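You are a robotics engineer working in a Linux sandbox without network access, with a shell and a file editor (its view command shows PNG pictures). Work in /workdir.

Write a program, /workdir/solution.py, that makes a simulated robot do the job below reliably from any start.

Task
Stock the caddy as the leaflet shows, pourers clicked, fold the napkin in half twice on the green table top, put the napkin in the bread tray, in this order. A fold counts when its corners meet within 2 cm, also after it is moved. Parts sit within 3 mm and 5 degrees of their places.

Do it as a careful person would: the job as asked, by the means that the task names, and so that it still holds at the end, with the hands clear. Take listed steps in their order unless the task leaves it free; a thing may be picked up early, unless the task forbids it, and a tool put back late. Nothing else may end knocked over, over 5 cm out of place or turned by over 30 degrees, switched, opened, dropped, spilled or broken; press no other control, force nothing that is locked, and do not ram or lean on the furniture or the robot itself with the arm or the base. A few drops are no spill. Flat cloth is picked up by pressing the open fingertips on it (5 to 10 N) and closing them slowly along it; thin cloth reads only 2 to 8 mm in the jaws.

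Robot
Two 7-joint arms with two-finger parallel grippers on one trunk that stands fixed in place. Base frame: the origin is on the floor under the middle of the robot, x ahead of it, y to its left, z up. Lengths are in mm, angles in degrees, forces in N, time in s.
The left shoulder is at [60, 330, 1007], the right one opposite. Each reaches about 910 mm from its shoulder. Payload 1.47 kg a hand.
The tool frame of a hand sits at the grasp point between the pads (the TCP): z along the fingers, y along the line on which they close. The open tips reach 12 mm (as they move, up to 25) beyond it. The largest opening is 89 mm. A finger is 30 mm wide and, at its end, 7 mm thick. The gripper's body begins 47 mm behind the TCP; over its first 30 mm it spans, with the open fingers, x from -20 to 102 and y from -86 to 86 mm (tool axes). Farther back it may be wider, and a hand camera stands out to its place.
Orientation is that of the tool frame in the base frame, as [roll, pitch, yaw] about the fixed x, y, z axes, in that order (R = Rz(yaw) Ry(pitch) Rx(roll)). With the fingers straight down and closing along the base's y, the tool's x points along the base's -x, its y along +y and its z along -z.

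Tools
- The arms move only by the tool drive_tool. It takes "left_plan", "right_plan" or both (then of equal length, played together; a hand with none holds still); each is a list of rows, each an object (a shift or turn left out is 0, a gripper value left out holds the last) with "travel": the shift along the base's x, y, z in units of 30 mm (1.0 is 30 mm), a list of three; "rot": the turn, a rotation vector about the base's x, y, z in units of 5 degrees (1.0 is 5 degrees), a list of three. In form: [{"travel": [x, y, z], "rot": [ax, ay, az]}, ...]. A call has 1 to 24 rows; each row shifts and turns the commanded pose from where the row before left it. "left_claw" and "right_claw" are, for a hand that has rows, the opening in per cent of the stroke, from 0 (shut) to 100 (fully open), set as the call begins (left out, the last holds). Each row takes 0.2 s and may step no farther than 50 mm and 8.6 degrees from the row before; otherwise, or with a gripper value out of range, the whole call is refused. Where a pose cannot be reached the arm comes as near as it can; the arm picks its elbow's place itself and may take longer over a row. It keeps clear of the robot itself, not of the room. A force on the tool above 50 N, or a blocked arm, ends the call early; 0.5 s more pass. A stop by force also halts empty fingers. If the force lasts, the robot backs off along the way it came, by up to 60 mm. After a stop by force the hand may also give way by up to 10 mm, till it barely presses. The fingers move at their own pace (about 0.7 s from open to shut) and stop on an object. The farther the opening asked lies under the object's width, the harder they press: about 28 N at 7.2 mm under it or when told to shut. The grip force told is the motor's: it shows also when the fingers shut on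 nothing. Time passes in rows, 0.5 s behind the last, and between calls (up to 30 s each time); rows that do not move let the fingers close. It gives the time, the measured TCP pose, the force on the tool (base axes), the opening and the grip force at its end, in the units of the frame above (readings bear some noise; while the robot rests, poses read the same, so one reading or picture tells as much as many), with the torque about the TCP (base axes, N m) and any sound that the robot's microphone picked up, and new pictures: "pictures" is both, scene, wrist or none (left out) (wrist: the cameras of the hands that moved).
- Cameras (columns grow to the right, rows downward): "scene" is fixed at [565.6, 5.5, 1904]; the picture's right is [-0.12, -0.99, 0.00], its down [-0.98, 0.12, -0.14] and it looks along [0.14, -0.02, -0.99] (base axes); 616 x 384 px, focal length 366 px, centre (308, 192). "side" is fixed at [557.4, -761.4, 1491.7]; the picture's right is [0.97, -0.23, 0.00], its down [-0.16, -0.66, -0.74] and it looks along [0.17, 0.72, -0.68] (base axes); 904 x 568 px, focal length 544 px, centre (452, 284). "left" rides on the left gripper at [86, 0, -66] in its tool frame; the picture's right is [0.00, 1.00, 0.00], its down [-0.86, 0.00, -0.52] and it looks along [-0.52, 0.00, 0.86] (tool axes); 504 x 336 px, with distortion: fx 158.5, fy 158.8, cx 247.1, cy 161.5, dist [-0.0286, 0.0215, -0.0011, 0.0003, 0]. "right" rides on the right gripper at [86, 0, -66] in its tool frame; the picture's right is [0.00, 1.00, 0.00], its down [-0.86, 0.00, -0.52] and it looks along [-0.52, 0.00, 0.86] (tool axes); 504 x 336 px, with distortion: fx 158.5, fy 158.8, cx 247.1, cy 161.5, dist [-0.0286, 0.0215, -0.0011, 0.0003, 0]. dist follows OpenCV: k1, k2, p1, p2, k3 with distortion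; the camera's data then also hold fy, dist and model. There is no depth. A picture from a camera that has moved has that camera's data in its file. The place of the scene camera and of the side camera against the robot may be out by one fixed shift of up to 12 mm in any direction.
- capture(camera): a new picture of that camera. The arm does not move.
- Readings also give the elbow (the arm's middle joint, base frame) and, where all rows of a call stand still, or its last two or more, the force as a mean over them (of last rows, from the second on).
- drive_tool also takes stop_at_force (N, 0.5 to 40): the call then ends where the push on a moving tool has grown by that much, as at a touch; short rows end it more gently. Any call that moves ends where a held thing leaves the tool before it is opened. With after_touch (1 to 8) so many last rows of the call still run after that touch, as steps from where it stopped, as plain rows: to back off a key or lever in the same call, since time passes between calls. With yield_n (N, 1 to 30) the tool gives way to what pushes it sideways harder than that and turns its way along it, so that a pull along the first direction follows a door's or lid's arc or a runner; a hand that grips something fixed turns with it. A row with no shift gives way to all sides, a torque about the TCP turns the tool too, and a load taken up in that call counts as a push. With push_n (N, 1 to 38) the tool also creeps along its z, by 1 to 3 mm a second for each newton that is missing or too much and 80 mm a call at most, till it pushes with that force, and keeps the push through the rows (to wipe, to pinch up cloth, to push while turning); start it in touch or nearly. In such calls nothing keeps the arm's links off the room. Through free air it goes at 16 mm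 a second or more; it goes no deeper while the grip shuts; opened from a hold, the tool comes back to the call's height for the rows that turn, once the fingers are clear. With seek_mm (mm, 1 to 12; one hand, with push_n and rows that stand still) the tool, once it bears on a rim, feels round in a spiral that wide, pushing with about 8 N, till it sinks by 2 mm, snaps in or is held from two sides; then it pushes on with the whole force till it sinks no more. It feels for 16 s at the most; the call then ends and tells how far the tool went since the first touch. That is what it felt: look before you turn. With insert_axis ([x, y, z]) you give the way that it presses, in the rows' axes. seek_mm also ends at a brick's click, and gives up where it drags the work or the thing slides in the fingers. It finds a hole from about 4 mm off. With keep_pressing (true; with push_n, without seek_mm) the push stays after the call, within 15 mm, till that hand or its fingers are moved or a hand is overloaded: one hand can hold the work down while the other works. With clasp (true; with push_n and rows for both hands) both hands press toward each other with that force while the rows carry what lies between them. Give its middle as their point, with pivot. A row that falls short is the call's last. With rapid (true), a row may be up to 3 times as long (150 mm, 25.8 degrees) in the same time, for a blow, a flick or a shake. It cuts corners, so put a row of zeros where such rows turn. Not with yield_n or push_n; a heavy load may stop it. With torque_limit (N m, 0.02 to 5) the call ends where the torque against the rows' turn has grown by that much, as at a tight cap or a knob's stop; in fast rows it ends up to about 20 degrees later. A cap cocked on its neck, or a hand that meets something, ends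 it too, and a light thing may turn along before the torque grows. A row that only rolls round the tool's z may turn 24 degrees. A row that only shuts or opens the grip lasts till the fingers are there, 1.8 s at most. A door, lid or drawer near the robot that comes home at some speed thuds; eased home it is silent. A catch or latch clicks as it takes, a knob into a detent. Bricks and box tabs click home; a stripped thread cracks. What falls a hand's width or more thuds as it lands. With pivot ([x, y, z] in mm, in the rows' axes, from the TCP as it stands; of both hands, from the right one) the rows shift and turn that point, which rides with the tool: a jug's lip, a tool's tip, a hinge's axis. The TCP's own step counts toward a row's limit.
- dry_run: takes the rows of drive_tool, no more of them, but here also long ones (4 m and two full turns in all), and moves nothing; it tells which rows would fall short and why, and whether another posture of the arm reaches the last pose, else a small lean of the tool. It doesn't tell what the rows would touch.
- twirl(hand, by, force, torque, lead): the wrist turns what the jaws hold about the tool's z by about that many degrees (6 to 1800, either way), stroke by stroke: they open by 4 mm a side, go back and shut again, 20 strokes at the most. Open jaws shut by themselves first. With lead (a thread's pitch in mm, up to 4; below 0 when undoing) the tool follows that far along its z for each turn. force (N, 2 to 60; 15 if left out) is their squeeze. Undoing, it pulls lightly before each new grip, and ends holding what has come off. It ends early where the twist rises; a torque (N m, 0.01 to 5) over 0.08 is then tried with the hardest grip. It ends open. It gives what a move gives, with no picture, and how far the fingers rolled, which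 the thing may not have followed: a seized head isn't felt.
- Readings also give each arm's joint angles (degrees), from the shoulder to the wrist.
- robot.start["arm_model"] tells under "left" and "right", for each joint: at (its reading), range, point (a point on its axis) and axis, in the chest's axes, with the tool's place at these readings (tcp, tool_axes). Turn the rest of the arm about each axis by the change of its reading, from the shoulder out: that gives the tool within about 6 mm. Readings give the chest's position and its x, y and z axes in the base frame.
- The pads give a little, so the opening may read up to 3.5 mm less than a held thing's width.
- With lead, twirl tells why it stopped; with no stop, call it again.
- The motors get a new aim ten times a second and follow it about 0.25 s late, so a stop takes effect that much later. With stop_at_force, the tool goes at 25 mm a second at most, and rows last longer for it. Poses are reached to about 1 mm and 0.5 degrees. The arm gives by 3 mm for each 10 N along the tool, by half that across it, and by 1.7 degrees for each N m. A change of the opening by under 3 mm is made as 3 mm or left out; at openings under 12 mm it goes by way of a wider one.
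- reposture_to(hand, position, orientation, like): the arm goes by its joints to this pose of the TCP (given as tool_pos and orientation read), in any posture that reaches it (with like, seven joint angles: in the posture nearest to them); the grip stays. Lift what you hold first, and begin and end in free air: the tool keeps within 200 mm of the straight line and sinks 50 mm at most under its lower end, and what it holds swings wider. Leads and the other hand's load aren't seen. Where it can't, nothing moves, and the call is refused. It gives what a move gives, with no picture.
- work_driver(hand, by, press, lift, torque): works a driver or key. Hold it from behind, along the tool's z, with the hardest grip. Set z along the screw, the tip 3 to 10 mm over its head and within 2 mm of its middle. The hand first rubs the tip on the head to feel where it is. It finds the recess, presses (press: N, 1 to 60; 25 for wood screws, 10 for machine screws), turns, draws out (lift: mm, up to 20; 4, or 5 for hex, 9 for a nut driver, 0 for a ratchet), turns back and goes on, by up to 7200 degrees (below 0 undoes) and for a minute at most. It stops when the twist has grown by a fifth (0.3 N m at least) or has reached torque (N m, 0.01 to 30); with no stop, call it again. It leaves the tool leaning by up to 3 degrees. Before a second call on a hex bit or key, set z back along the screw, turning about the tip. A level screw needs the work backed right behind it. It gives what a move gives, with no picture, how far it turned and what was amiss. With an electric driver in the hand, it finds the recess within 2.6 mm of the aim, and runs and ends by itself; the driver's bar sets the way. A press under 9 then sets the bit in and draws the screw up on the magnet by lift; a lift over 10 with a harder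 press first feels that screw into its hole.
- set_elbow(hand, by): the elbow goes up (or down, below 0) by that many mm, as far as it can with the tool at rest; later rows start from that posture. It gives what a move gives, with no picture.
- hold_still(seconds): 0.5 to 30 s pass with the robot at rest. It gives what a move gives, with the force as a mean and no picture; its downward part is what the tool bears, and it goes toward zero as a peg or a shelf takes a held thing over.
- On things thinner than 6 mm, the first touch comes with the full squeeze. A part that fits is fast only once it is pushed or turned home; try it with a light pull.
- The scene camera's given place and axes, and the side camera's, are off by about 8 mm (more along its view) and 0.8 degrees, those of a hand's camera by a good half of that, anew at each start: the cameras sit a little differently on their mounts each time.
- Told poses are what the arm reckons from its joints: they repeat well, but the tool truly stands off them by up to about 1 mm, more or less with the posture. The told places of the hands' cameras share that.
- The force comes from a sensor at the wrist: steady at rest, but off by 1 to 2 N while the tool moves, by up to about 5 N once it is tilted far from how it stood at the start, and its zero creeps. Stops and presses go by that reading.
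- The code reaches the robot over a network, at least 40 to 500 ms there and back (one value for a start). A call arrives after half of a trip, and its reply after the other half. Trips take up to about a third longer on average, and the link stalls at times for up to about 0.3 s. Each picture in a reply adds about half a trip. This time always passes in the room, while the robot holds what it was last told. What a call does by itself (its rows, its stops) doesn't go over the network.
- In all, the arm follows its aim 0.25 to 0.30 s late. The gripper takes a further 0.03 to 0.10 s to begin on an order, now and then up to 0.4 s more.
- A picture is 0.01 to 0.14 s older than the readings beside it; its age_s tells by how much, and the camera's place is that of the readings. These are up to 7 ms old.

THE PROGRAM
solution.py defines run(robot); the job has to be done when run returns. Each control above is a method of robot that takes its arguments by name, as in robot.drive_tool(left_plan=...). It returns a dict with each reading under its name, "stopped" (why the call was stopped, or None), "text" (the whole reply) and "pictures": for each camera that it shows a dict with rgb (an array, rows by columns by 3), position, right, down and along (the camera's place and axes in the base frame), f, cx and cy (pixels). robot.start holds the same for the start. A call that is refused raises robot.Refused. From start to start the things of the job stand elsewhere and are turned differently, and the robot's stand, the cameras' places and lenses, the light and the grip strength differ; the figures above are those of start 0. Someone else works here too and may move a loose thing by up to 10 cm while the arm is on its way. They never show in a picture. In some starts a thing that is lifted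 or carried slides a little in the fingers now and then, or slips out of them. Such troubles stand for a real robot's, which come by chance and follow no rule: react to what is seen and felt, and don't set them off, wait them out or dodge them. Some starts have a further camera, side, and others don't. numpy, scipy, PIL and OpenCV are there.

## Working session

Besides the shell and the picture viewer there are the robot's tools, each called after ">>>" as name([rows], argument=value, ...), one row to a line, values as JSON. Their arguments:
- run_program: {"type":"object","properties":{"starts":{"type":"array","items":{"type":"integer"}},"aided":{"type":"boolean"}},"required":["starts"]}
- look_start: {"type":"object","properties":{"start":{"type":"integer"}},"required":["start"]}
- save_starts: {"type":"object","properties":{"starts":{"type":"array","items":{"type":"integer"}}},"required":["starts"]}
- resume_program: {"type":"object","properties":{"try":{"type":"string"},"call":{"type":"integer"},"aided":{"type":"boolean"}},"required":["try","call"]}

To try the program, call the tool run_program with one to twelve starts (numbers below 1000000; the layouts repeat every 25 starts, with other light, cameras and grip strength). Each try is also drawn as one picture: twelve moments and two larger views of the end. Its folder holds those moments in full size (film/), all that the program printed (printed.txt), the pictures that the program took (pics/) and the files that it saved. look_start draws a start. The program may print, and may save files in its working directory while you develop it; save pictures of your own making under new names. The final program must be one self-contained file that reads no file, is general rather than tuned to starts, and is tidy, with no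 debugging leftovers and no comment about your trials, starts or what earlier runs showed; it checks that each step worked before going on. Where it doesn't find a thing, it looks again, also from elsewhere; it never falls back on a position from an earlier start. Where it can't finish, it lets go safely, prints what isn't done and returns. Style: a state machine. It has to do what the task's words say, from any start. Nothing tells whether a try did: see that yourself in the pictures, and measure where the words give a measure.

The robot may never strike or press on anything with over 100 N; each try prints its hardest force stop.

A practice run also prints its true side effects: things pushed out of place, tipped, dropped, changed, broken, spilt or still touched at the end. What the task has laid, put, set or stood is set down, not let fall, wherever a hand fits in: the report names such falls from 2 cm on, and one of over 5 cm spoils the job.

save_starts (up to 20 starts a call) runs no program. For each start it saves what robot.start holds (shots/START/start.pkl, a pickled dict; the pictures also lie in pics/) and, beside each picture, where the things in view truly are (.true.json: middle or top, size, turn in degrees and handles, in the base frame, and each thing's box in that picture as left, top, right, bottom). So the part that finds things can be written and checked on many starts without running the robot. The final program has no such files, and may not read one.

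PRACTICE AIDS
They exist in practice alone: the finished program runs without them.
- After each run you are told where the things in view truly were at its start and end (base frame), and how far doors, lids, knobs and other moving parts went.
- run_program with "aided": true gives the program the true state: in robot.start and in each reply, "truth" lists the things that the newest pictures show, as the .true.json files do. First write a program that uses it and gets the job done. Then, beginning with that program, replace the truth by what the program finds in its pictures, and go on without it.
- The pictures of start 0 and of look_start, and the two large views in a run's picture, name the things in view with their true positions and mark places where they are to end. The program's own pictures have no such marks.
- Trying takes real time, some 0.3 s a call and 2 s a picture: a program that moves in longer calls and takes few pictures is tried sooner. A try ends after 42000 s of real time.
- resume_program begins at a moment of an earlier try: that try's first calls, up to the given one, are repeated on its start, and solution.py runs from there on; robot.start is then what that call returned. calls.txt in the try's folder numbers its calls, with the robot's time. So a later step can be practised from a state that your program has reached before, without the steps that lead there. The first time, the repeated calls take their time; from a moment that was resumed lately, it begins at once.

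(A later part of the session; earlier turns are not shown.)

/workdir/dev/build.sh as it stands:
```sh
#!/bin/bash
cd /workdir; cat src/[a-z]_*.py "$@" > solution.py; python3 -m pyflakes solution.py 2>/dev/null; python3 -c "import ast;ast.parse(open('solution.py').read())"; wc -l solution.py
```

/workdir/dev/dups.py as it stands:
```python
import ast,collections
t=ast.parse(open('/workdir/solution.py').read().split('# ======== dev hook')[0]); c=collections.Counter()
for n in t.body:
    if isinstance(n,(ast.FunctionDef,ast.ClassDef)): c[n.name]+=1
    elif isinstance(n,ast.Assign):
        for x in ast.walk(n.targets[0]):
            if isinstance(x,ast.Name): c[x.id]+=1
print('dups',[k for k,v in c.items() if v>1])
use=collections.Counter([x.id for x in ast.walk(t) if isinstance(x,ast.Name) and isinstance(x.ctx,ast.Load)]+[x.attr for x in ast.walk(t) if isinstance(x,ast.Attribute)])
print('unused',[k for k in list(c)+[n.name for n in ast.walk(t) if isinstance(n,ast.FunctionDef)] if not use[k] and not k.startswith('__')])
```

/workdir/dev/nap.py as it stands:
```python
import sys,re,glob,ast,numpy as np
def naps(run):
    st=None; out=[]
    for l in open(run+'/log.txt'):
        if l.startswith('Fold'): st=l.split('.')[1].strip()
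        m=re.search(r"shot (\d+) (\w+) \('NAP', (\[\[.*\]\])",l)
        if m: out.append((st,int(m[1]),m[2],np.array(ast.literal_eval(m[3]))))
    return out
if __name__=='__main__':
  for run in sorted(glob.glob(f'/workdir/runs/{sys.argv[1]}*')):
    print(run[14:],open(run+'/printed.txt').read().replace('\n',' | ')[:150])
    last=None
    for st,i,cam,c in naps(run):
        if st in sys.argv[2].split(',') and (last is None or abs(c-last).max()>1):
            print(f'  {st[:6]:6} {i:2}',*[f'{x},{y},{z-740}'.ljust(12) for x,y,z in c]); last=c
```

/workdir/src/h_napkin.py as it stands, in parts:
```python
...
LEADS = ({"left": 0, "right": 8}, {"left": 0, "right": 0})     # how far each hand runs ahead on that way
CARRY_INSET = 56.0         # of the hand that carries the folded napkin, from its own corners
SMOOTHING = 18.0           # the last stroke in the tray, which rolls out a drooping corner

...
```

```bash
cd /workdir; cat src/g_cloth.py; cat dev/hook.py dev/keep_on.py; cat dev/rel.py
```

```text
# ---------------------------------------------------------------- finding the table's edge, the napkin and the tray

TRAY_SIZE, TRAY_FLOOR, TRAY_RIM = 235.0, 6.0, 35.0
CORNERS = ((-1, 1), (-1, -1), (1, 1), (1, -1))         # near left, near right, far left, far right


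def find_table_edge(view, z):
    """A pose on the table's near edge with its x axis into the table, or None."""
    chart = Chart((300, -250), (700, 450), 1.5)
    green, seen = chart.lay(view, view.colour("green"), z), chart.lay(view, ~view.hand(), z) > 0.99
    step = cv2.filter2D(green, -1, np.float32([[-1] * 12 + [0] + [1] * 12]) / 12)
    step[cv2.erode(np.uint8(seen), np.ones((1, 25), np.uint8)) == 0] = 0
    rows = np.flatnonzero(step.max(1) > 0.7)
    if len(rows) < 100:
        return None
    x, y = chart.place(np.column_stack([np.argmax(step[rows] > 0.7, axis=1), rows])).T
    x = x + chart.cell * np.array([np.argmax(step[row, column:column + 12])
                                   for row, column in zip(rows, np.argmax(step[rows] > 0.7, axis=1))])
    line = least_squares(lambda k: k[0] + k[1] * y - x, (np.percentile(x, 25), 0), loss="cauchy", f_scale=1.5)
    if np.sum(np.abs(line.fun) < 3) < 100:
        return None
    return standing(vec(line.x[0] - 1, 0, z), -math.degrees(math.atan(line.x[1])))


def find_tray(view, table):
    """The pose of the tray's floor, or None."""
    for middle, short, long, heading in wooden_blocks(view, table + TRAY_RIM, Chart((400, 50), (1100, 800), 2.0)):
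        if abs(short - TRAY_SIZE) < 25 and abs(long - TRAY_SIZE) < 25:
            return standing(vec(middle, table + TRAY_FLOOR), wrap(heading, 90))
    return None


@dataclass
class Cloth:
    """The napkin as it lies: its outline and its corners, in its own axes."""
    pose: Pose
    outline: np.ndarray
    corners: np.ndarray

    @property
    def size(self):
        return (self.corners * np.column_stack([CORNERS, np.zeros(4)])).sum(0)[:2] / 2


def find_corner(view, guess, corner, reach):
    """The place of that corner of the cloth near the guessed pose, or None."""
    inner, outer = 22, 8
    steps = np.arange(-reach - inner, reach + outer) + 0.5
    grid = np.stack(np.meshgrid(steps * corner[0], steps * corner[1], [0]), -1)[:, :, 0]
    pixels = view.project(guess.apply(grid))
    signs = np.float32((view.colour("white black") - view.colour("green")) * ~view.hand())
    pattern = np.pad(np.ones((inner, inner), np.float32), (0, outer), constant_values=-1)
    match = cv2.matchTemplate(sample(signs, pixels) * view.inside(pixels), pattern / pattern.size, cv2.TM_CCORR)
    _, best, _, cell = cv2.minMaxLoc(match)
    return guess.apply(vec((vec(cell) - reach) * corner, 0)) if best > 0.6 else None


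def cloth_patch(view, edge, z):
    """A chart, and on it the largest patch of cloth within the table's top; None for that if there is none."""
    chart = Chart(edge.p[:2] + (-60, -300), edge.p[:2] + (500, 700), 1.5)
    on_table = (chart.grid - edge.p[:2]) @ edge.R[:2, 0] > 4
    cloth = np.uint8((chart.lay(view, view.colour("white black") * ~view.hand(), z) > 0.5) & on_table)
    cloth = cv2.morphologyEx(cv2.morphologyEx(cloth, cv2.MORPH_OPEN, disc(2)), cv2.MORPH_CLOSE, disc(2))
    contours = cv2.findContours(cloth, cv2.RETR_EXTERNAL, cv2.CHAIN_APPROX_NONE)[0]
    patch = max(contours, key=cv2.contourArea, default=None)
    return chart, patch if patch is not None and cv2.contourArea(patch) * chart.cell ** 2 > 100 ** 2 else None


def find_cloth(view, edge, z, yaw):
    """The cloth, with that of its axes as x which lies nearest to the yaw; None if there is none."""
    chart, patch = cloth_patch(view, edge, z)
    if patch is None:
        return None
    middle, _, angle = cv2.minAreaRect(patch)
    pose = standing(vec(chart.place(middle), z), yaw + wrap(angle - yaw, 90))
    outline = pose.local(np.column_stack([chart.place(patch[:, 0]), np.full(len(patch), z)]))
    corners = []
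    for corner in CORNERS:
        rough = pose.apply(outline[np.argmax(outline[:, :2] @ corner)])
        fine = find_corner(view, Pose(rough, pose.R), corner, 12)
        corners.append(rough if fine is None else fine)
    return Cloth(pose, outline, pose.local(corners))


def follow_cloth(view, edge, cloth):
    """The pose at which the cloth's known outline fits what lies on the table, or None."""
    chart, patch = cloth_patch(view, edge, cloth.pose.p[2])
    if patch is None:
        return None
    border = cv2.drawContours(np.ones(chart.grid.shape[:2], np.uint8), [patch], 0, 0)
    inside = cv2.drawContours(np.zeros_like(border), [patch], 0, 1, cv2.FILLED)
    distance = cv2.distanceTransform(border, cv2.DIST_L2, cv2.DIST_MASK_PRECISE) * (1 - 2.0 * inside) * chart.cell
    points = cloth.outline[edge.local(cloth.pose.apply(cloth.outline))[:, 0] > 15]

    def place(x):
        return standing(cloth.pose.p + vec(x[:2], 0), cloth.pose.yaw + x[2])

    def misfit(x):
        return map_coordinates(distance, chart.cells(place(x).apply(points)).T[::-1], order=1, mode="nearest")

    result = least_squares(lambda x: misfit(x - 10), np.full(3, 10.0), loss="soft_l1", f_scale=2, diff_step=0.02)
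    return place(result.x - 10) if np.mean(np.abs(result.fun) < 6) > 0.85 else None




# ======== dev hook
import builtins,pickle,traceback,functools,time
_log=open('log.txt','w'); _S={'t':0,'shots':[],'state':'','last':None,'truth':[]}
def log(*a): builtins.print(*[np.round(x,2) if isinstance(x,(np.ndarray,float,np.floating)) else x for x in a],file=_log,flush=True)
def print(*a): log('PRINT',*a); builtins.print(f"{_S['t']:.0f}s",*a)
class Spy:
    def __init__(s,r): s.r=r; s.start=r.start; s.Refused=r.Refused; s.n=0; _S['last']=r.start
    def __getattr__(s,name):
        def call(**k):
            s.n+=1
            try: r=getattr(s.r,name)(**k)
            except s.r.Refused as e: log('  #%d'%s.n,name,'REFUSED',e); raise
            if name=='capture':
                _S['shots'].append((f"{len(_S['shots'])} {_S['state']}",k['camera'],r,{a:b for a,b in _S['last'].items() if a not in('pictures','truth')})); _S['truth']=r.get('truth') or []
                log('  #%d'%s.n,'shot',len(_S['shots'])-1,k['camera'],*[('NAP',np.array(t['own_corners'],int).tolist(),t['lies_open'],t['top_z']) for t in _S['truth'] if t['name']=='napkin' and 'Fold' in _S['state']])
            elif name=='dry_run':
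                if 'short' in r['text']: log('  #%d'%s.n,r['text'][:200])
            else:
                _S['last']=r; _S['t']=r['t']
                for h in ('left','right'):
                    if h+'_plan' in k or k.get('hand')==h:
                        log('  #%d'%s.n,r['t'],h[0],len(k.get(h+'_plan',[])),{a:b for a,b in k.items() if a in('stop_at_force','push_n','seek_mm')} or '',r[h+'_tool_pos'],'F',r[h+'_ft_force'],'gap',r[h+'_finger_gap'],(r['stopped'] or '')[:110],r.get('heard',''),*((np.round(r[h+'_joint angles']).astype(int).tolist(),r[h+'_finger_force']) if 'Fold' in _S['state'] else ()),*[l[:150] for l in r['text'].split('\n') if 'short' in l])
            return r
        return call
def _wrap(name,show):
    f=globals()[name]
    def g(*a,**k):
        r=f(*a,**k)
        try: show(r,*a,**k)
        except Exception: log(traceback.format_exc())
        return r
    globals()[name]=g
def _true(kind,p):
    c=[t for t in _S['truth'] if t['name']==kind and 'centre' in t]
    return min(c,key=lambda t:np.linalg.norm(np.array(t['centre'])-p)) if c else None
def _fp(r,views,part,*a,**k):
    if len(views)<=2:
        mid=r[0].apply(part.shape.height/2*UP); t=_true(part.kind,mid)
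        log('    fit',part.kind,r[0].p,'moved',r[0].p-part.pose.p,'yaw',r[0].yaw,'share',r[1],*(('err',mid-t['centre'],'tilt',t['tilt'],'yaw',t['yaw']+90) if t else ()))
_wrap('fit_part',_fp)
_wrap('survey',lambda r,*a:log('    survey',*[(p.kind,np.round(p.pose.p[:2]).tolist(),(lambda t:t and round(float(np.linalg.norm(p.pose.p[:2]-t['centre'][:2])),1))(_true(p.kind,p.pose.p))) for p in r]))
_wrap('calibrate',lambda r,*a:log('    calibrate',r[0],r[1].p,r[1].yaw,r[2]))
_wrap('fit_caddy',lambda r,*a:log('    caddy',r[0].p,r[0].yaw,r[1],r[2]))
_wrap('grip_likeness',lambda r,*a:log('    grip',r))
_wrap('find_on_caddy',lambda r,*a:log('    on caddy',r and r.pose.p))
_wrap('find_table_edge',lambda r,*a:log('    edge',r and r.p,r and r.yaw))
_wrap('find_tray',lambda r,*a:log('    tray',r and r.p,r and r.yaw,[(t['top'],t['yaw']) for t in _S['truth'] if t['name']=='bread tray' and 'top' in t]))
_wrap('find_cloth',lambda r,*a:log('    cloth',*((r.pose.p,r.pose.yaw,r.size,np.round(r.pose.apply(r.corners)[:,:2]).tolist()) if r else ())))
_wrap('follow_cloth',lambda r,v,e,c:log('    follow',*((r.p,r.yaw,'miss',r.p-c.pose.p,r.yaw-c.pose.yaw,np.round(r.apply(c.corners)[:,:2]).tolist()) if r else ())))
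_wrap('find_corner',lambda r,v,g,c,reach:reach>12 and log('    corner',c,r))
def _states(cls):
    for n,f in list(vars(cls).items()):
        if callable(f) and f.__code__.co_argcount==1 and n not in('step','table','others','obstacles','seat','holding','seated_tool','grips','goal','reach_each','look_at_tray','unwind','undone','let_go','ends','flap_frame'):
            def mk(f,n):
                @functools.wraps(f)
                def g(s):
                    old=_S['state']; _S['state']=f'{cls.__name__}.{n}'
                    log(_S['state'],s.step.kind if getattr(s,'steps',None) else '',*((s.plan,) if n=='take' and cls is Stocking else ()))
                    r=f(s)
                    if cls is Folding and n in('take','raise_flap','lay_flap','carry','turn'): s.arms.robot.capture(camera='side' if 'side' in s.arms.robot.start['pictures'] else 'scene')
                    if cls is Folding and n=='take': log('    holds',*s.holds.values())
                    if n in('aim','lift') and cls is Stocking:
                        mid=s.part.pose.apply(s.part.shape.height/2*UP); t=_true(s.part.kind,mid)
                        if t: log('    INHAND',n,s.part.kind,'true-belief',t['centre']-mid,'tilt',t['tilt'],'lean',s.part.pose.lean)
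                    return r
                return g
            setattr(cls,n,mk(f,n))
for _c in ('Stocking','Folding'):
    if _c in globals(): _states(globals()[_c])
_run=run
def run(robot):
    try: _run(Spy(robot))
    except Exception: log(traceback.format_exc()); builtins.print('CRASH',traceback.format_exc()[-400:])
    pickle.dump(_S['shots'],open('explore.pkl','wb'))

def run(robot):
    arms = Arms(robot); stocking = Stocking(arms); folding = Folding(arms, stocking)
    for job in (stocking, folding):
        try:
            state = job.begin
            while state: state = state()
            print('done')
        except (Trouble, robot.Refused) as trouble:
            print("Not done:", trouble); job.let_go()
    park(arms)
import sys,glob,re,numpy as np; sys.path.insert(0,'/workdir/dev')
from nap import naps
def d(a,b): return f'{a[0]-b[0]},{a[1]-b[1]}'
def spread(c): return round(max(np.linalg.norm(a-b) for a in c for b in c))
for run in sorted(glob.glob(f'/workdir/runs/{sys.argv[1]}*')):
    N=naps(run); pr=open(run+'/printed.txt').read().split('\n')
    print(run[23:],pr[0][11:] if 'variant' in pr[0] else '',' | '.join(p for p in pr if 'Not' in p or 'napkin' in p))
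    lay=[[]]
    for st,i,cam,c in N:
        if st=='lay_flap':
            lay[-1].append(c)
            if cam in('side','scene'): lay.append([])
    for k,l in enumerate(lay[:-1]):
        hi,lo,e=l[-4],l[-2],l[-1]
        if k==0: print(f'   f1 L {d(e[0],e[3])} R {d(e[1],e[2])} z {e[:,2]-740} land L {d(e[0],lo[0])} R {d(e[1],lo[1])} zheld {lo[:2,2]-740} bottom L {d(lo[3],hi[3])} {d(e[3],lo[3])} R {d(lo[2],hi[2])} {d(e[2],lo[2])}')
        else: print(f'   f2 vs3: 0 {d(e[0],e[3])} 1 {d(e[1],e[3])} 2 {d(e[2],e[3])} spread {spread(e)} land {d(e[1],lo[1])} {d(e[2],lo[2])} zheld {lo[1:3,2]-740} bottom {d(lo[3],hi[3])} {d(e[3],lo[3])}')
    t=[c for st,i,cam,c in N if st=='take']; ca=[c for st,i,cam,c in N if st=='carry']
    if ca: print('   carry: taken',spread(t[-1]),'z',t[-1][:,2]-740,'x',t[-1][:,0],'then',[spread(c) for c in ca])
```

```bash
cd /workdir; python3 - <<'E'
import re
p='src/h_napkin.py'; s=open(p).read()
s=s.replace("CARRY_INSET = 56.0 ","CARRY_INSET = 42.0 ").replace("SMOOTHING = 18.0  ","SMOOTHING = 10.0  ")
open(p,'w').write(s)
E
grep -n "CARRY_INSET =\|SMOOTHING =" src/h_napkin.py; dev/build.sh dev/hook.py; python3 dev/dups.py
```

```text
19:CARRY_INSET = 42.0         # of the hand that carries the folded napkin, from its own corners
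20:SMOOTHING = 10.0           # the last stroke in the tray, which rolls out a drooping corner
1756 solution.py
dups []
unused []
```

>>> run_program(starts=[75,76,77,78,79,80,81,82,83,84,85,86], aided=true)

```text
start 75: the program ran to its end; ended at 835 s after 473 calls; force stops 0; side effects: none; picture: runs/020_start75/film.png
truly, at the start (base frame, mm): oil bottle middle [706.0, -123.0, 790.0], turned -102.0 degrees; number stand middle [679.0, -226.0, 800.0], turned -114.0 degrees; vinegar bottle middle [758.0, -397.0, 790.0], turned -83.0 degrees; salt shaker middle [623.0, -99.0, 772.0], turned -64.0 degrees; toothpick pot middle [645.0, -377.0, 767.0], turned -102.0 degrees; pepper shaker middle [618.0, -257.0, 772.0], turned -88.0 degrees; toothpick cover middle [543.0, -253.0, 756.0], turned -99.0 degrees; table number middle [658.0, -436.0, 769.0], turned -109.0 degrees; pourer middle [626.0, -168.0, 760.0], turned -90.0 degrees; pourer middle [554.0, -150.0, 760.0], turned -65.0 degrees; napkin middle [735.0, 99.0, 740.0], its own corners [[561.0, 279.0, 741.0], [559.0, -65.0, 741.0], [900.0, -73.0, 741.0], [903.0, 270.0, 741.0]], 100% lying open; green table top top [925.0, 100.0, 740.0], turned -90.0 degrees; bread tray top [760.0, 420.0, 746.0], turned -80.0 degrees
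truly, at the end (base frame, mm): oil bottle middle [839.0, -164.0, 798.0], turned -137.0 degrees; number stand middle [838.0, -225.0, 808.0], turned -124.0 degrees; vinegar bottle middle [839.0, -286.0, 798.0], turned -59.0 degrees; salt shaker middle [778.0, -165.0, 780.0], turned -95.0 degrees; toothpick pot middle [778.0, -225.0, 775.0], turned -106.0 degrees; pepper shaker middle [778.0, -285.0, 780.0], turned -87.0 degrees; toothpick cover middle [778.0, -225.0, 792.0], turned -105.0 degrees; table number middle [838.0, -225.0, 879.0], turned -89.0 degrees; pourer middle [839.0, -286.0, 858.0], turned -78.0 degrees; pourer middle [839.0, -164.0, 858.0], turned -108.0 degrees; napkin middle [754.0, 419.0, 750.0], its own corners [[683.0, 327.0, 748.0], [689.0, 326.0, 748.0], [688.0, 334.0, 750.0], [690.0, 328.0, 747.0]], 26% lying open; green table top top [925.0, 100.0, 740.0], turned -90.0 degrees; bread tray top [760.0, 420.0, 746.0], turned -80.0 degrees; bread tray middle [760.0, 420.0, 757.0], turned -80.0 degrees
833s The caddy is stocked, and the napkin lies folded in the bread tray.

start 76: the program ran to its end; ended at 684 s after 514 calls; force stops 0; side effects: none; picture: runs/020_start76/film.png
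truly, at the start (base frame, mm): oil bottle middle [688.0, -119.0, 790.0], turned -58.0 degrees; number stand middle [693.0, -235.0, 800.0], turned -97.0 degrees; vinegar bottle middle [680.0, -325.0, 790.0], turned -113.0 degrees; salt shaker middle [600.0, -109.0, 772.0], turned -78.0 degrees; toothpick pot middle [682.0, -391.0, 767.0], turned -113.0 degrees; pepper shaker middle [609.0, -238.0, 772.0], turned -92.0 degrees; toothpick cover middle [543.0, -265.0, 756.0], turned -79.0 degrees; table number middle [591.0, -366.0, 769.0], turned -98.0 degrees; pourer middle [532.0, -54.0, 760.0], turned -73.0 degrees; pourer middle [606.0, -174.0, 760.0], turned -69.0 degrees; napkin middle [735.0, 99.0, 740.0], its own corners [[561.0, 279.0, 741.0], [559.0, -65.0, 741.0], [900.0, -73.0, 741.0], [903.0, 270.0, 741.0]], 100% lying open; green table top top [925.0, 100.0, 740.0], turned -90.0 degrees; bread tray top [699.0, 458.0, 746.0], turned -95.0 degrees; bread tray middle [699.0, 458.0, 757.0], turned -95.0 degrees
truly, at the end (base frame, mm): oil bottle middle [839.0, -164.0, 798.0], turned -94.0 degrees; number stand middle [838.0, -224.0, 808.0], turned -105.0 degrees; vinegar bottle middle [839.0, -284.0, 798.0], turned -95.0 degrees; salt shaker middle [777.0, -165.0, 780.0], turned -110.0 degrees; toothpick pot middle [778.0, -225.0, 775.0], turned -116.0 degrees; pepper shaker middle [777.0, -285.0, 780.0], turned -93.0 degrees; toothpick cover middle [779.0, -224.0, 792.0], turned -87.0 degrees; table number middle [838.0, -224.0, 879.0], turned -90.0 degrees; pourer middle [839.0, -164.0, 858.0], turned -121.0 degrees; pourer middle [839.0, -284.0, 858.0], turned 44.0 degrees; napkin middle [691.0, 455.0, 751.0], its own corners [[601.0, 389.0,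 747.0], [603.0, 385.0, 748.0], [604.0, 394.0, 749.0], [615.0, 384.0, 747.0]], 25% lying open; green table top top [925.0, 100.0, 740.0], turned -90.0 degrees; bread tray top [699.0, 458.0, 746.0], turned -95.0 degrees; bread tray middle [699.0, 458.0, 757.0], turned -95.0 degrees
169s The vinegar bottle has slid in the jaws.
214s The pepper shaker is not where it was.
242s The pepper shaker is not where it was.
682s The caddy is stocked, and the napkin lies folded in the bread tray.

start 77: the program ran to its end; ended at 654 s after 470 calls; force stops 0; side effects: none; picture: runs/020_start77/film.png
truly, at the start (base frame, mm): oil bottle middle [684.0, -150.0, 790.0], turned -110.0 degrees; number stand middle [689.0, -235.0, 800.0], turned -101.0 degrees; vinegar bottle middle [701.0, -313.0, 790.0], turned -85.0 degrees; salt shaker middle [605.0, -158.0, 772.0], turned -121.0 degrees; toothpick pot middle [629.0, -294.0, 767.0], turned -70.0 degrees; pepper shaker middle [616.0, -231.0, 772.0], turned -91.0 degrees; toothpick cover middle [547.0, -262.0, 756.0], turned -81.0 degrees; table number middle [580.0, -384.0, 769.0], turned -102.0 degrees; pourer middle [551.0, -112.0, 760.0], turned -89.0 degrees; pourer middle [530.0, -165.0, 760.0], turned -88.0 degrees; napkin middle [735.0, 99.0, 740.0], its own corners [[561.0, 279.0, 741.0], [559.0, -65.0, 741.0], [900.0, -73.0, 741.0], [903.0, 270.0, 741.0]], 100% lying open; green table top top [925.0, 100.0, 740.0], turned -90.0 degrees; bread tray top [758.0, 450.0, 746.0], turned -61.0 degrees
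truly, at the end (base frame, mm): oil bottle middle [838.0, -166.0, 798.0], turned -143.0 degrees; number stand middle [838.0, -225.0, 808.0], turned -109.0 degrees; vinegar bottle middle [839.0, -285.0, 798.0], turned -64.0 degrees; salt shaker middle [777.0, -166.0, 780.0], turned -137.0 degrees; toothpick pot middle [777.0, -225.0, 775.0], turned -103.0 degrees; pepper shaker middle [777.0, -285.0, 780.0], turned -92.0 degrees; toothpick cover middle [777.0, -224.0, 792.0], turned -88.0 degrees; table number middle [839.0, -225.0, 879.0], turned -90.0 degrees; pourer middle [839.0, -285.0, 858.0], turned -95.0 degrees; pourer middle [838.0, -166.0, 858.0], turned -125.0 degrees; napkin middle [756.0, 450.0, 750.0], its own corners [[721.0, 342.0, 747.0], [726.0, 343.0, 748.0], [719.0, 345.0, 749.0], [728.0, 344.0, 747.0]], 26% lying open; green table top top [925.0, 100.0, 740.0], turned -90.0 degrees; bread tray top [758.0, 450.0, 746.0], turned -61.0 degrees; bread tray middle [758.0, 450.0, 757.0], turned -61.0 degrees
652s The caddy is stocked, and the napkin lies folded in the bread tray.

start 78: the program ran to its end; ended at 588 s after 471 calls; force stops 0; side effects: none; picture: runs/020_start78/film.png
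truly, at the start (base frame, mm): oil bottle middle [683.0, -133.0, 790.0], turned -88.0 degrees; number stand middle [682.0, -261.0, 800.0], turned -76.0 degrees; vinegar bottle middle [764.0, -376.0, 790.0], turned -102.0 degrees; salt shaker middle [625.0, -149.0, 772.0], turned -98.0 degrees; toothpick pot middle [671.0, -358.0, 767.0], turned -83.0 degrees; pepper shaker middle [613.0, -246.0, 772.0], turned -96.0 degrees; toothpick cover middle [543.0, -240.0, 756.0], turned -103.0 degrees; table number middle [596.0, -400.0, 769.0], turned -79.0 degrees; pourer middle [627.0, -92.0, 760.0], turned -118.0 degrees; pourer middle [544.0, -128.0, 760.0], turned -58.0 degrees; napkin middle [735.0, 99.0, 740.0], its own corners [[561.0, 279.0, 741.0], [559.0, -65.0, 741.0], [900.0, -73.0, 741.0], [903.0, 270.0, 741.0]], 100% lying open; green table top top [925.0, 100.0, 740.0], turned -90.0 degrees; bread tray top [765.0, 440.0, 746.0], turned -75.0 degrees
truly, at the end (base frame, mm): oil bottle middle [839.0, -165.0, 798.0], turned -123.0 degrees; number stand middle [838.0, -225.0, 808.0], turned -79.0 degrees; vinegar bottle middle [839.0, -285.0, 798.0], turned -80.0 degrees; salt shaker middle [778.0, -166.0, 780.0], turned -125.0 degrees; pepper shaker middle [778.0, -285.0, 780.0], turned -96.0 degrees; toothpick cover middle [777.0, -225.0, 792.0], turned -114.0 degrees; table number middle [838.0, -225.0, 879.0], turned -90.0 degrees; pourer middle [839.0, -285.0, 858.0], turned -7.0 degrees; pourer middle [839.0, -165.0, 858.0], turned -105.0 degrees; napkin middle [766.0, 438.0, 750.0], its own corners [[695.0, 346.0, 747.0], [707.0, 341.0, 748.0], [703.0, 352.0, 750.0], [705.0, 344.0, 747.0]], 26% lying open; green table top top [925.0, 100.0,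 740.0], turned -90.0 degrees; bread tray top [765.0, 440.0, 746.0], turned -75.0 degrees; bread tray middle [765.0, 440.0, 757.0], turned -75.0 degrees
586s The caddy is stocked, and the napkin lies folded in the bread tray.

start 79: the program ran to its end; ended at 619 s after 484 calls; force stops 0; side effects: none; picture: runs/020_start79/film.png
truly, at the start (base frame, mm): oil bottle middle [675.0, -139.0, 790.0], turned -67.0 degrees; number stand middle [704.0, -211.0, 800.0], turned -106.0 degrees; vinegar bottle middle [691.0, -348.0, 790.0], turned -100.0 degrees; salt shaker middle [609.0, -137.0, 772.0], turned -83.0 degrees; toothpick pot middle [621.0, -260.0, 767.0], turned -106.0 degrees; pepper shaker middle [678.0, -285.0, 772.0], turned -95.0 degrees; toothpick cover middle [545.0, -236.0, 756.0], turned -103.0 degrees; table number middle [552.0, -400.0, 769.0], turned -77.0 degrees; pourer middle [526.0, -97.0, 760.0], turned -83.0 degrees; pourer middle [546.0, -164.0, 760.0], turned -88.0 degrees; napkin middle [735.0, 99.0, 740.0], its own corners [[561.0, 279.0, 741.0], [559.0, -65.0, 741.0], [900.0, -73.0, 741.0], [903.0, 270.0, 741.0]], 100% lying open; green table top top [925.0, 100.0, 740.0], turned -90.0 degrees; bread tray top [721.0, 447.0, 746.0], turned -98.0 degrees
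truly, at the end (base frame, mm): oil bottle middle [838.0, -166.0, 798.0], turned -102.0 degrees; number stand middle [838.0, -225.0, 808.0], turned -116.0 degrees; vinegar bottle middle [838.0, -285.0, 798.0], turned -31.0 degrees; salt shaker middle [776.0, -165.0, 780.0], turned -112.0 degrees; toothpick pot middle [777.0, -225.0, 775.0], turned -128.0 degrees; pepper shaker middle [776.0, -284.0, 780.0], turned -91.0 degrees; toothpick cover middle [777.0, -225.0, 792.0], turned -114.0 degrees; table number middle [837.0, -225.0, 879.0], turned -89.0 degrees; pourer middle [838.0, -166.0, 858.0], turned -127.0 degrees; pourer middle [838.0, -285.0, 858.0], turned -80.0 degrees; napkin middle [718.0, 445.0, 750.0], its own corners [[626.0, 382.0, 747.0], [629.0, 376.0, 747.0], [629.0, 381.0, 749.0], [630.0, 379.0, 747.0]], 26% lying open; green table top top [925.0, 100.0, 740.0], turned -90.0 degrees; bread tray top [721.0, 447.0, 746.0], turned -98.0 degrees; bread tray middle [721.0, 447.0, 757.0], turned -98.0 degrees
280s The toothpick pot has slid in the jaws.
618s The caddy is stocked, and the napkin lies folded in the bread tray.

start 80: the program ran to its end; ended at 662 s after 473 calls; force stops 0; side effects: none; picture: runs/020_start80/film.png
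truly, at the start (base frame, mm): oil bottle middle [689.0, -120.0, 790.0], turned -99.0 degrees; number stand middle [696.0, -189.0, 800.0], turned -60.0 degrees; vinegar bottle middle [741.0, -389.0, 790.0], turned -87.0 degrees; salt shaker middle [604.0, -99.0, 772.0], turned -99.0 degrees; toothpick pot middle [635.0, -391.0, 767.0], turned -84.0 degrees; pepper shaker middle [622.0, -223.0, 772.0], turned -94.0 degrees; toothpick cover middle [611.0, -289.0, 756.0], turned -111.0 degrees; table number middle [562.0, -402.0, 769.0], turned -117.0 degrees; pourer middle [547.0, -144.0, 760.0], turned -106.0 degrees; pourer middle [602.0, -173.0, 760.0], turned -99.0 degrees; napkin middle [735.0, 99.0, 740.0], its own corners [[561.0, 279.0, 741.0], [559.0, -65.0, 741.0], [900.0, -73.0, 741.0], [903.0, 270.0, 741.0]], 100% lying open; green table top top [925.0, 100.0, 740.0], turned -90.0 degrees; bread tray top [751.0, 496.0, 746.0], turned -60.0 degrees; cruet caddy middle [810.0, -225.0, 751.0], turned -90.0 degrees
truly, at the end (base frame, mm): oil bottle middle [839.0, -165.0, 798.0], turned -135.0 degrees; number stand middle [838.0, -224.0, 808.0], turned -72.0 degrees; vinegar bottle middle [839.0, -285.0, 798.0], turned -64.0 degrees; salt shaker middle [776.0, -165.0, 780.0], turned -132.0 degrees; toothpick pot middle [777.0, -224.0, 775.0], turned -87.0 degrees; pepper shaker middle [777.0, -285.0, 780.0], turned -96.0 degrees; toothpick cover middle [777.0, -224.0, 792.0], turned -115.0 degrees; table number middle [838.0, -224.0, 879.0], turned -90.0 degrees; pourer middle [839.0, -165.0, 858.0], turned -145.0 degrees; pourer middle [839.0, -285.0, 858.0], turned 0.0 degrees; napkin middle [751.0, 496.0, 750.0], its own corners [[718.0, 386.0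, 747.0], [720.0, 389.0, 749.0], [715.0, 392.0, 750.0], [725.0, 388.0, 747.0]], 26% lying open; green table top top [925.0, 100.0, 740.0], turned -90.0 degrees; bread tray top [751.0, 496.0, 746.0], turned -60.0 degrees; bread tray middle [751.0, 496.0, 757.0], turned -60.0 degrees
661s The caddy is stocked, and the napkin lies folded in the bread tray.

start 81: the program ran to its end; ended at 623 s after 489 calls; force stops 0; side effects: none; picture: runs/020_start81/film.png
truly, at the start (base frame, mm): oil bottle middle [675.0, -168.0, 790.0], turned -110.0 degrees; number stand middle [693.0, -234.0, 800.0], turned -87.0 degrees; vinegar bottle middle [683.0, -303.0, 790.0], turned -126.0 degrees; salt shaker middle [605.0, -148.0, 772.0], turned -107.0 degrees; toothpick pot middle [674.0, -369.0, 767.0], turned -85.0 degrees; pepper shaker middle [609.0, -225.0, 772.0], turned -90.0 degrees; toothpick cover middle [598.0, -297.0, 756.0], turned -83.0 degrees; table number middle [660.0, -442.0, 769.0], turned -125.0 degrees; pourer middle [536.0, -131.0, 760.0], turned -65.0 degrees; pourer middle [669.0, -103.0, 760.0], turned -117.0 degrees; napkin middle [735.0, 99.0, 740.0], its own corners [[561.0, 279.0, 741.0], [559.0, -65.0, 741.0], [900.0, -73.0, 741.0], [903.0, 270.0, 741.0]], 100% lying open; green table top top [925.0, 100.0, 740.0], turned -90.0 degrees; bread tray top [697.0, 468.0, 746.0], turned -57.0 degrees
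truly, at the end (base frame, mm): oil bottle middle [839.0, -164.0, 798.0], turned -143.0 degrees; number stand middle [838.0, -225.0, 808.0], turned -96.0 degrees; vinegar bottle middle [838.0, -284.0, 798.0], turned -107.0 degrees; salt shaker middle [777.0, -165.0, 780.0], turned -125.0 degrees; toothpick pot middle [777.0, -224.0, 775.0], turned -89.0 degrees; pepper shaker middle [776.0, -286.0, 780.0], turned -92.0 degrees; toothpick cover middle [777.0, -224.0, 792.0], turned -87.0 degrees; table number middle [838.0, -224.0, 879.0], turned -90.0 degrees; pourer middle [839.0, -164.0, 858.0], turned -126.0 degrees; pourer middle [838.0, -284.0, 858.0], turned -54.0 degrees; napkin middle [683.0, 467.0, 752.0], its own corners [[582.0, 503.0, 747.0], [577.0, 495.0, 747.0], [584.0, 497.0, 749.0], [584.0, 494.0, 747.0]], 25% lying open; green table top top [925.0, 100.0, 740.0], turned -90.0 degrees; bread tray top [697.0, 468.0, 746.0], turned -57.0 degrees; bread tray middle [697.0, 468.0, 757.0], turned -57.0 degrees
622s The caddy is stocked, and the napkin lies folded in the bread tray.

start 82: the program ran to its end; ended at 691 s after 462 calls; force stops 0; side effects: none; picture: runs/020_start82/film.png
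truly, at the start (base frame, mm): oil bottle middle [693.0, -120.0, 790.0], turned -74.0 degrees; number stand middle [675.0, -200.0, 800.0], turned -77.0 degrees; vinegar bottle middle [770.0, -376.0, 790.0], turned -105.0 degrees; salt shaker middle [623.0, -131.0, 772.0], turned -104.0 degrees; toothpick pot middle [634.0, -377.0, 767.0], turned -91.0 degrees; pepper shaker middle [709.0, -285.0, 772.0], turned -106.0 degrees; toothpick cover middle [625.0, -313.0, 756.0], turned -63.0 degrees; table number middle [569.0, -405.0, 769.0], turned -92.0 degrees; pourer middle [527.0, -85.0, 760.0], turned -101.0 degrees; pourer middle [579.0, -225.0, 760.0], turned -83.0 degrees; napkin middle [735.0, 99.0, 740.0], its own corners [[561.0, 279.0, 741.0], [559.0, -65.0, 741.0], [900.0, -73.0, 741.0], [903.0, 270.0, 741.0]], 100% lying open; green table top top [925.0, 100.0, 740.0], turned -90.0 degrees; bread tray top [748.0, 453.0, 746.0], turned -122.0 degrees; bread tray middle [748.0, 453.0, 757.0], turned -122.0 degrees
truly, at the end (base frame, mm): oil bottle middle [838.0, -166.0, 798.0], turned -111.0 degrees; number stand middle [837.0, -226.0, 808.0], turned -89.0 degrees; vinegar bottle middle [838.0, -285.0, 798.0], turned -84.0 degrees; salt shaker middle [777.0, -166.0, 780.0], turned -133.0 degrees; pepper shaker middle [776.0, -286.0, 780.0], turned -101.0 degrees; toothpick cover middle [776.0, -226.0, 792.0], turned -65.0 degrees; table number middle [837.0, -226.0, 879.0], turned -90.0 degrees; pourer middle [838.0, -285.0, 858.0], turned -110.0 degrees; pourer middle [838.0, -166.0, 858.0], turned -123.0 degrees; napkin middle [744.0, 452.0, 750.0], its own corners [[633.0, 433.0, 747.0], [636.0, 423.0, 748.0], [637.0, 429.0, 749.0], [636.0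, 429.0, 747.0]], 27% lying open; green table top top [925.0, 100.0, 740.0], turned -90.0 degrees; bread tray top [748.0, 453.0, 746.0], turned -122.0 degrees; bread tray middle [748.0, 453.0, 757.0], turned -122.0 degrees
689s The caddy is stocked, and the napkin lies folded in the bread tray.

start 83: the program ran to its end; ended at 696 s after 513 calls; force stops 0; side effects: none; picture: runs/020_start83/film.png
truly, at the start (base frame, mm): oil bottle middle [701.0, -128.0, 790.0], turned -67.0 degrees; number stand middle [706.0, -209.0, 800.0], turned -123.0 degrees; vinegar bottle middle [694.0, -297.0, 790.0], turned -63.0 degrees; salt shaker middle [610.0, -98.0, 772.0], turned -101.0 degrees; toothpick pot middle [705.0, -415.0, 767.0], turned -119.0 degrees; pepper shaker middle [635.0, -216.0, 772.0], turned -80.0 degrees; toothpick cover middle [558.0, -262.0, 756.0], turned -69.0 degrees; table number middle [596.0, -332.0, 769.0], turned -78.0 degrees; pourer middle [627.0, -158.0, 760.0], turned -99.0 degrees; pourer middle [575.0, -158.0, 760.0], turned -92.0 degrees; napkin middle [735.0, 99.0, 740.0], its own corners [[561.0, 279.0, 741.0], [559.0, -65.0, 741.0], [900.0, -73.0, 741.0], [903.0, 270.0, 741.0]], 100% lying open; green table top top [925.0, 100.0, 740.0], turned -90.0 degrees; bread tray top [702.0, 464.0, 746.0], turned -59.0 degrees
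truly, at the end (base frame, mm): oil bottle middle [839.0, -166.0, 798.0], turned -102.0 degrees; number stand middle [838.0, -225.0, 808.0], turned -133.0 degrees; vinegar bottle middle [838.0, -285.0, 798.0], turned -46.0 degrees; salt shaker middle [777.0, -165.0, 780.0], turned -133.0 degrees; toothpick pot middle [778.0, -226.0, 775.0], turned -120.0 degrees; pepper shaker middle [777.0, -285.0, 780.0], turned -82.0 degrees; toothpick cover middle [778.0, -226.0, 792.0], turned -77.0 degrees; table number middle [838.0, -226.0, 879.0], turned -90.0 degrees; pourer middle [838.0, -285.0, 858.0], turned 6.0 degrees; pourer middle [839.0, -166.0, 858.0], turned -128.0 degrees; napkin middle [698.0, 360.0, 766.0], its own corners [[618.0, 269.0, 741.0], [670.0, 256.0, 741.0], [599.0, 513.0, 747.0], [618.0, 281.0, 741.0]], 35% lying open; green table top top [925.0, 100.0, 740.0], turned -90.0 degrees; bread tray top [702.0, 464.0, 746.0], turned -59.0 degrees; bread tray middle [702.0, 464.0, 757.0], turned -59.0 degrees
128s The oil bottle has slid in the jaws.
693s Stopped: the napkin does not lie in the tray. Not done: laying the napkin in the tray

start 84: the program ran to its end; ended at 778 s after 496 calls; force stops 0; side effects: none; picture: runs/020_start84/film.png
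truly, at the start (base frame, mm): oil bottle middle [677.0, -164.0, 790.0], turned -106.0 degrees; number stand middle [694.0, -274.0, 800.0], turned -79.0 degrees; vinegar bottle middle [767.0, -370.0, 790.0], turned -77.0 degrees; salt shaker middle [612.0, -141.0, 772.0], turned -99.0 degrees; toothpick pot middle [630.0, -248.0, 767.0], turned -99.0 degrees; pepper shaker middle [696.0, -355.0, 772.0], turned -82.0 degrees; toothpick cover middle [629.0, -332.0, 756.0], turned -96.0 degrees; table number middle [575.0, -419.0, 769.0], turned -93.0 degrees; pourer middle [538.0, -122.0, 760.0], turned -71.0 degrees; pourer middle [571.0, -288.0, 760.0], turned -107.0 degrees; napkin middle [735.0, 99.0, 740.0], its own corners [[561.0, 279.0, 741.0], [559.0, -65.0, 741.0], [900.0, -73.0, 741.0], [903.0, 270.0, 741.0]], 100% lying open; green table top top [925.0, 100.0, 740.0], turned -90.0 degrees; bread tray top [761.0, 437.0, 746.0], turned -90.0 degrees
truly, at the end (base frame, mm): oil bottle middle [838.0, -164.0, 798.0], turned -139.0 degrees; number stand middle [838.0, -224.0, 808.0], turned -83.0 degrees; vinegar bottle middle [838.0, -283.0, 798.0], turned -55.0 degrees; salt shaker middle [777.0, -164.0, 780.0], turned -127.0 degrees; toothpick pot middle [777.0, -224.0, 775.0], turned -117.0 degrees; pepper shaker middle [778.0, -284.0, 780.0], turned -71.0 degrees; toothpick cover middle [776.0, -224.0, 792.0], turned -97.0 degrees; table number middle [838.0, -223.0, 879.0], turned -89.0 degrees; pourer middle [838.0, -283.0, 858.0], turned -69.0 degrees; pourer middle [838.0, -164.0, 858.0], turned -137.0 degrees; napkin middle [759.0, 427.0, 752.0], its own corners [[668.0, 361.0, 748.0], [676.0, 357.0, 748.0], [678.0, 360.0, 749.0], [683.0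, 356.0, 747.0]], 24% lying open; green table top top [925.0, 100.0, 740.0], turned -90.0 degrees; bread tray top [761.0, 437.0, 746.0], turned -90.0 degrees; bread tray middle [761.0, 437.0, 757.0], turned -90.0 degrees
776s The caddy is stocked, and the napkin lies folded in the bread tray.

start 85: the program ran to its end; ended at 620 s after 486 calls; force stops 0; side effects: none; picture: runs/020_start85/film.png
truly, at the start (base frame, mm): oil bottle middle [704.0, -147.0, 790.0], turned -105.0 degrees; number stand middle [694.0, -216.0, 800.0], turned -94.0 degrees; vinegar bottle middle [686.0, -330.0, 790.0], turned -77.0 degrees; salt shaker middle [599.0, -95.0, 772.0], turned -77.0 degrees; toothpick pot middle [736.0, -406.0, 767.0], turned -81.0 degrees; pepper shaker middle [626.0, -204.0, 772.0], turned -115.0 degrees; toothpick cover middle [536.0, -270.0, 756.0], turned -80.0 degrees; table number middle [586.0, -377.0, 769.0], turned -59.0 degrees; pourer middle [540.0, -77.0, 760.0], turned -75.0 degrees; pourer middle [624.0, -270.0, 760.0], turned -121.0 degrees; napkin middle [735.0, 99.0, 740.0], its own corners [[561.0, 279.0, 741.0], [559.0, -65.0, 741.0], [900.0, -73.0, 741.0], [903.0, 270.0, 741.0]], 100% lying open; green table top top [925.0, 100.0, 740.0], turned -90.0 degrees; bread tray top [658.0, 450.0, 746.0], turned -102.0 degrees
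truly, at the end (base frame, mm): oil bottle middle [837.0, -164.0, 798.0], turned -138.0 degrees; number stand middle [838.0, -224.0, 808.0], turned -105.0 degrees; vinegar bottle middle [837.0, -284.0, 798.0], turned -59.0 degrees; salt shaker middle [776.0, -164.0, 780.0], turned -110.0 degrees; toothpick pot middle [778.0, -225.0, 775.0], turned -84.0 degrees; pepper shaker middle [776.0, -284.0, 780.0], turned -118.0 degrees; toothpick cover middle [778.0, -225.0, 792.0], turned -78.0 degrees; table number middle [838.0, -224.0, 879.0], turned -91.0 degrees; pourer middle [837.0, -164.0, 858.0], turned -121.0 degrees; pourer middle [837.0, -284.0, 858.0], turned -130.0 degrees; napkin middle [655.0, 448.0, 749.0], its own corners [[554.0, 391.0, 748.0], [562.0, 387.0, 748.0], [562.0, 392.0, 750.0], [559.0, 391.0, 747.0]], 27% lying open; green table top top [925.0, 100.0, 740.0], turned -90.0 degrees; bread tray top [658.0, 450.0, 746.0], turned -102.0 degrees; bread tray middle [658.0, 450.0, 757.0], turned -102.0 degrees
618s The caddy is stocked, and the napkin lies folded in the bread tray.

start 86: the program ran to its end; ended at 677 s after 504 calls; force stops 0; side effects: none; picture: runs/020_start86/film.png
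truly, at the start (base frame, mm): oil bottle middle [690.0, -159.0, 790.0], turned -90.0 degrees; number stand middle [699.0, -227.0, 800.0], turned -63.0 degrees; vinegar bottle middle [693.0, -313.0, 790.0], turned -90.0 degrees; salt shaker middle [631.0, -151.0, 772.0], turned -102.0 degrees; toothpick pot middle [631.0, -311.0, 767.0], turned -120.0 degrees; pepper shaker middle [626.0, -239.0, 772.0], turned -87.0 degrees; toothpick cover middle [552.0, -262.0, 756.0], turned -89.0 degrees; table number middle [550.0, -330.0, 769.0], turned -80.0 degrees; pourer middle [620.0, -89.0, 760.0], turned -96.0 degrees; pourer middle [562.0, -108.0, 760.0], turned -123.0 degrees; napkin middle [735.0, 99.0, 740.0], its own corners [[561.0, 279.0, 741.0], [559.0, -65.0, 741.0], [900.0, -73.0, 741.0], [903.0, 270.0, 741.0]], 100% lying open; green table top top [925.0, 100.0, 740.0], turned -90.0 degrees; bread tray top [729.0, 456.0, 746.0], turned -66.0 degrees
truly, at the end (base frame, mm): oil bottle middle [839.0, -166.0, 798.0], turned -123.0 degrees; number stand middle [839.0, -225.0, 808.0], turned -73.0 degrees; vinegar bottle middle [839.0, -285.0, 798.0], turned -73.0 degrees; salt shaker middle [777.0, -166.0, 780.0], turned -118.0 degrees; toothpick pot middle [777.0, -225.0, 775.0], turned -132.0 degrees; pepper shaker middle [778.0, -285.0, 780.0], turned -88.0 degrees; toothpick cover middle [777.0, -225.0, 792.0], turned -99.0 degrees; table number middle [839.0, -225.0, 879.0], turned -90.0 degrees; pourer middle [839.0, -285.0, 858.0], turned -73.0 degrees; pourer middle [839.0, -166.0, 858.0], turned -167.0 degrees; napkin middle [724.0, 452.0, 750.0], its own corners [[676.0, 349.0, 748.0], [683.0, 351.0, 749.0], [682.0, 352.0, 751.0], [681.0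, 350.0, 747.0]], 27% lying open; green table top top [925.0, 100.0, 740.0], turned -90.0 degrees; bread tray top [729.0, 456.0, 746.0], turned -66.0 degrees; bread tray middle [729.0, 456.0, 757.0], turned -66.0 degrees
296s The toothpick pot has left the jaws.
675s The caddy is stocked, and the napkin lies folded in the bread tray.
```

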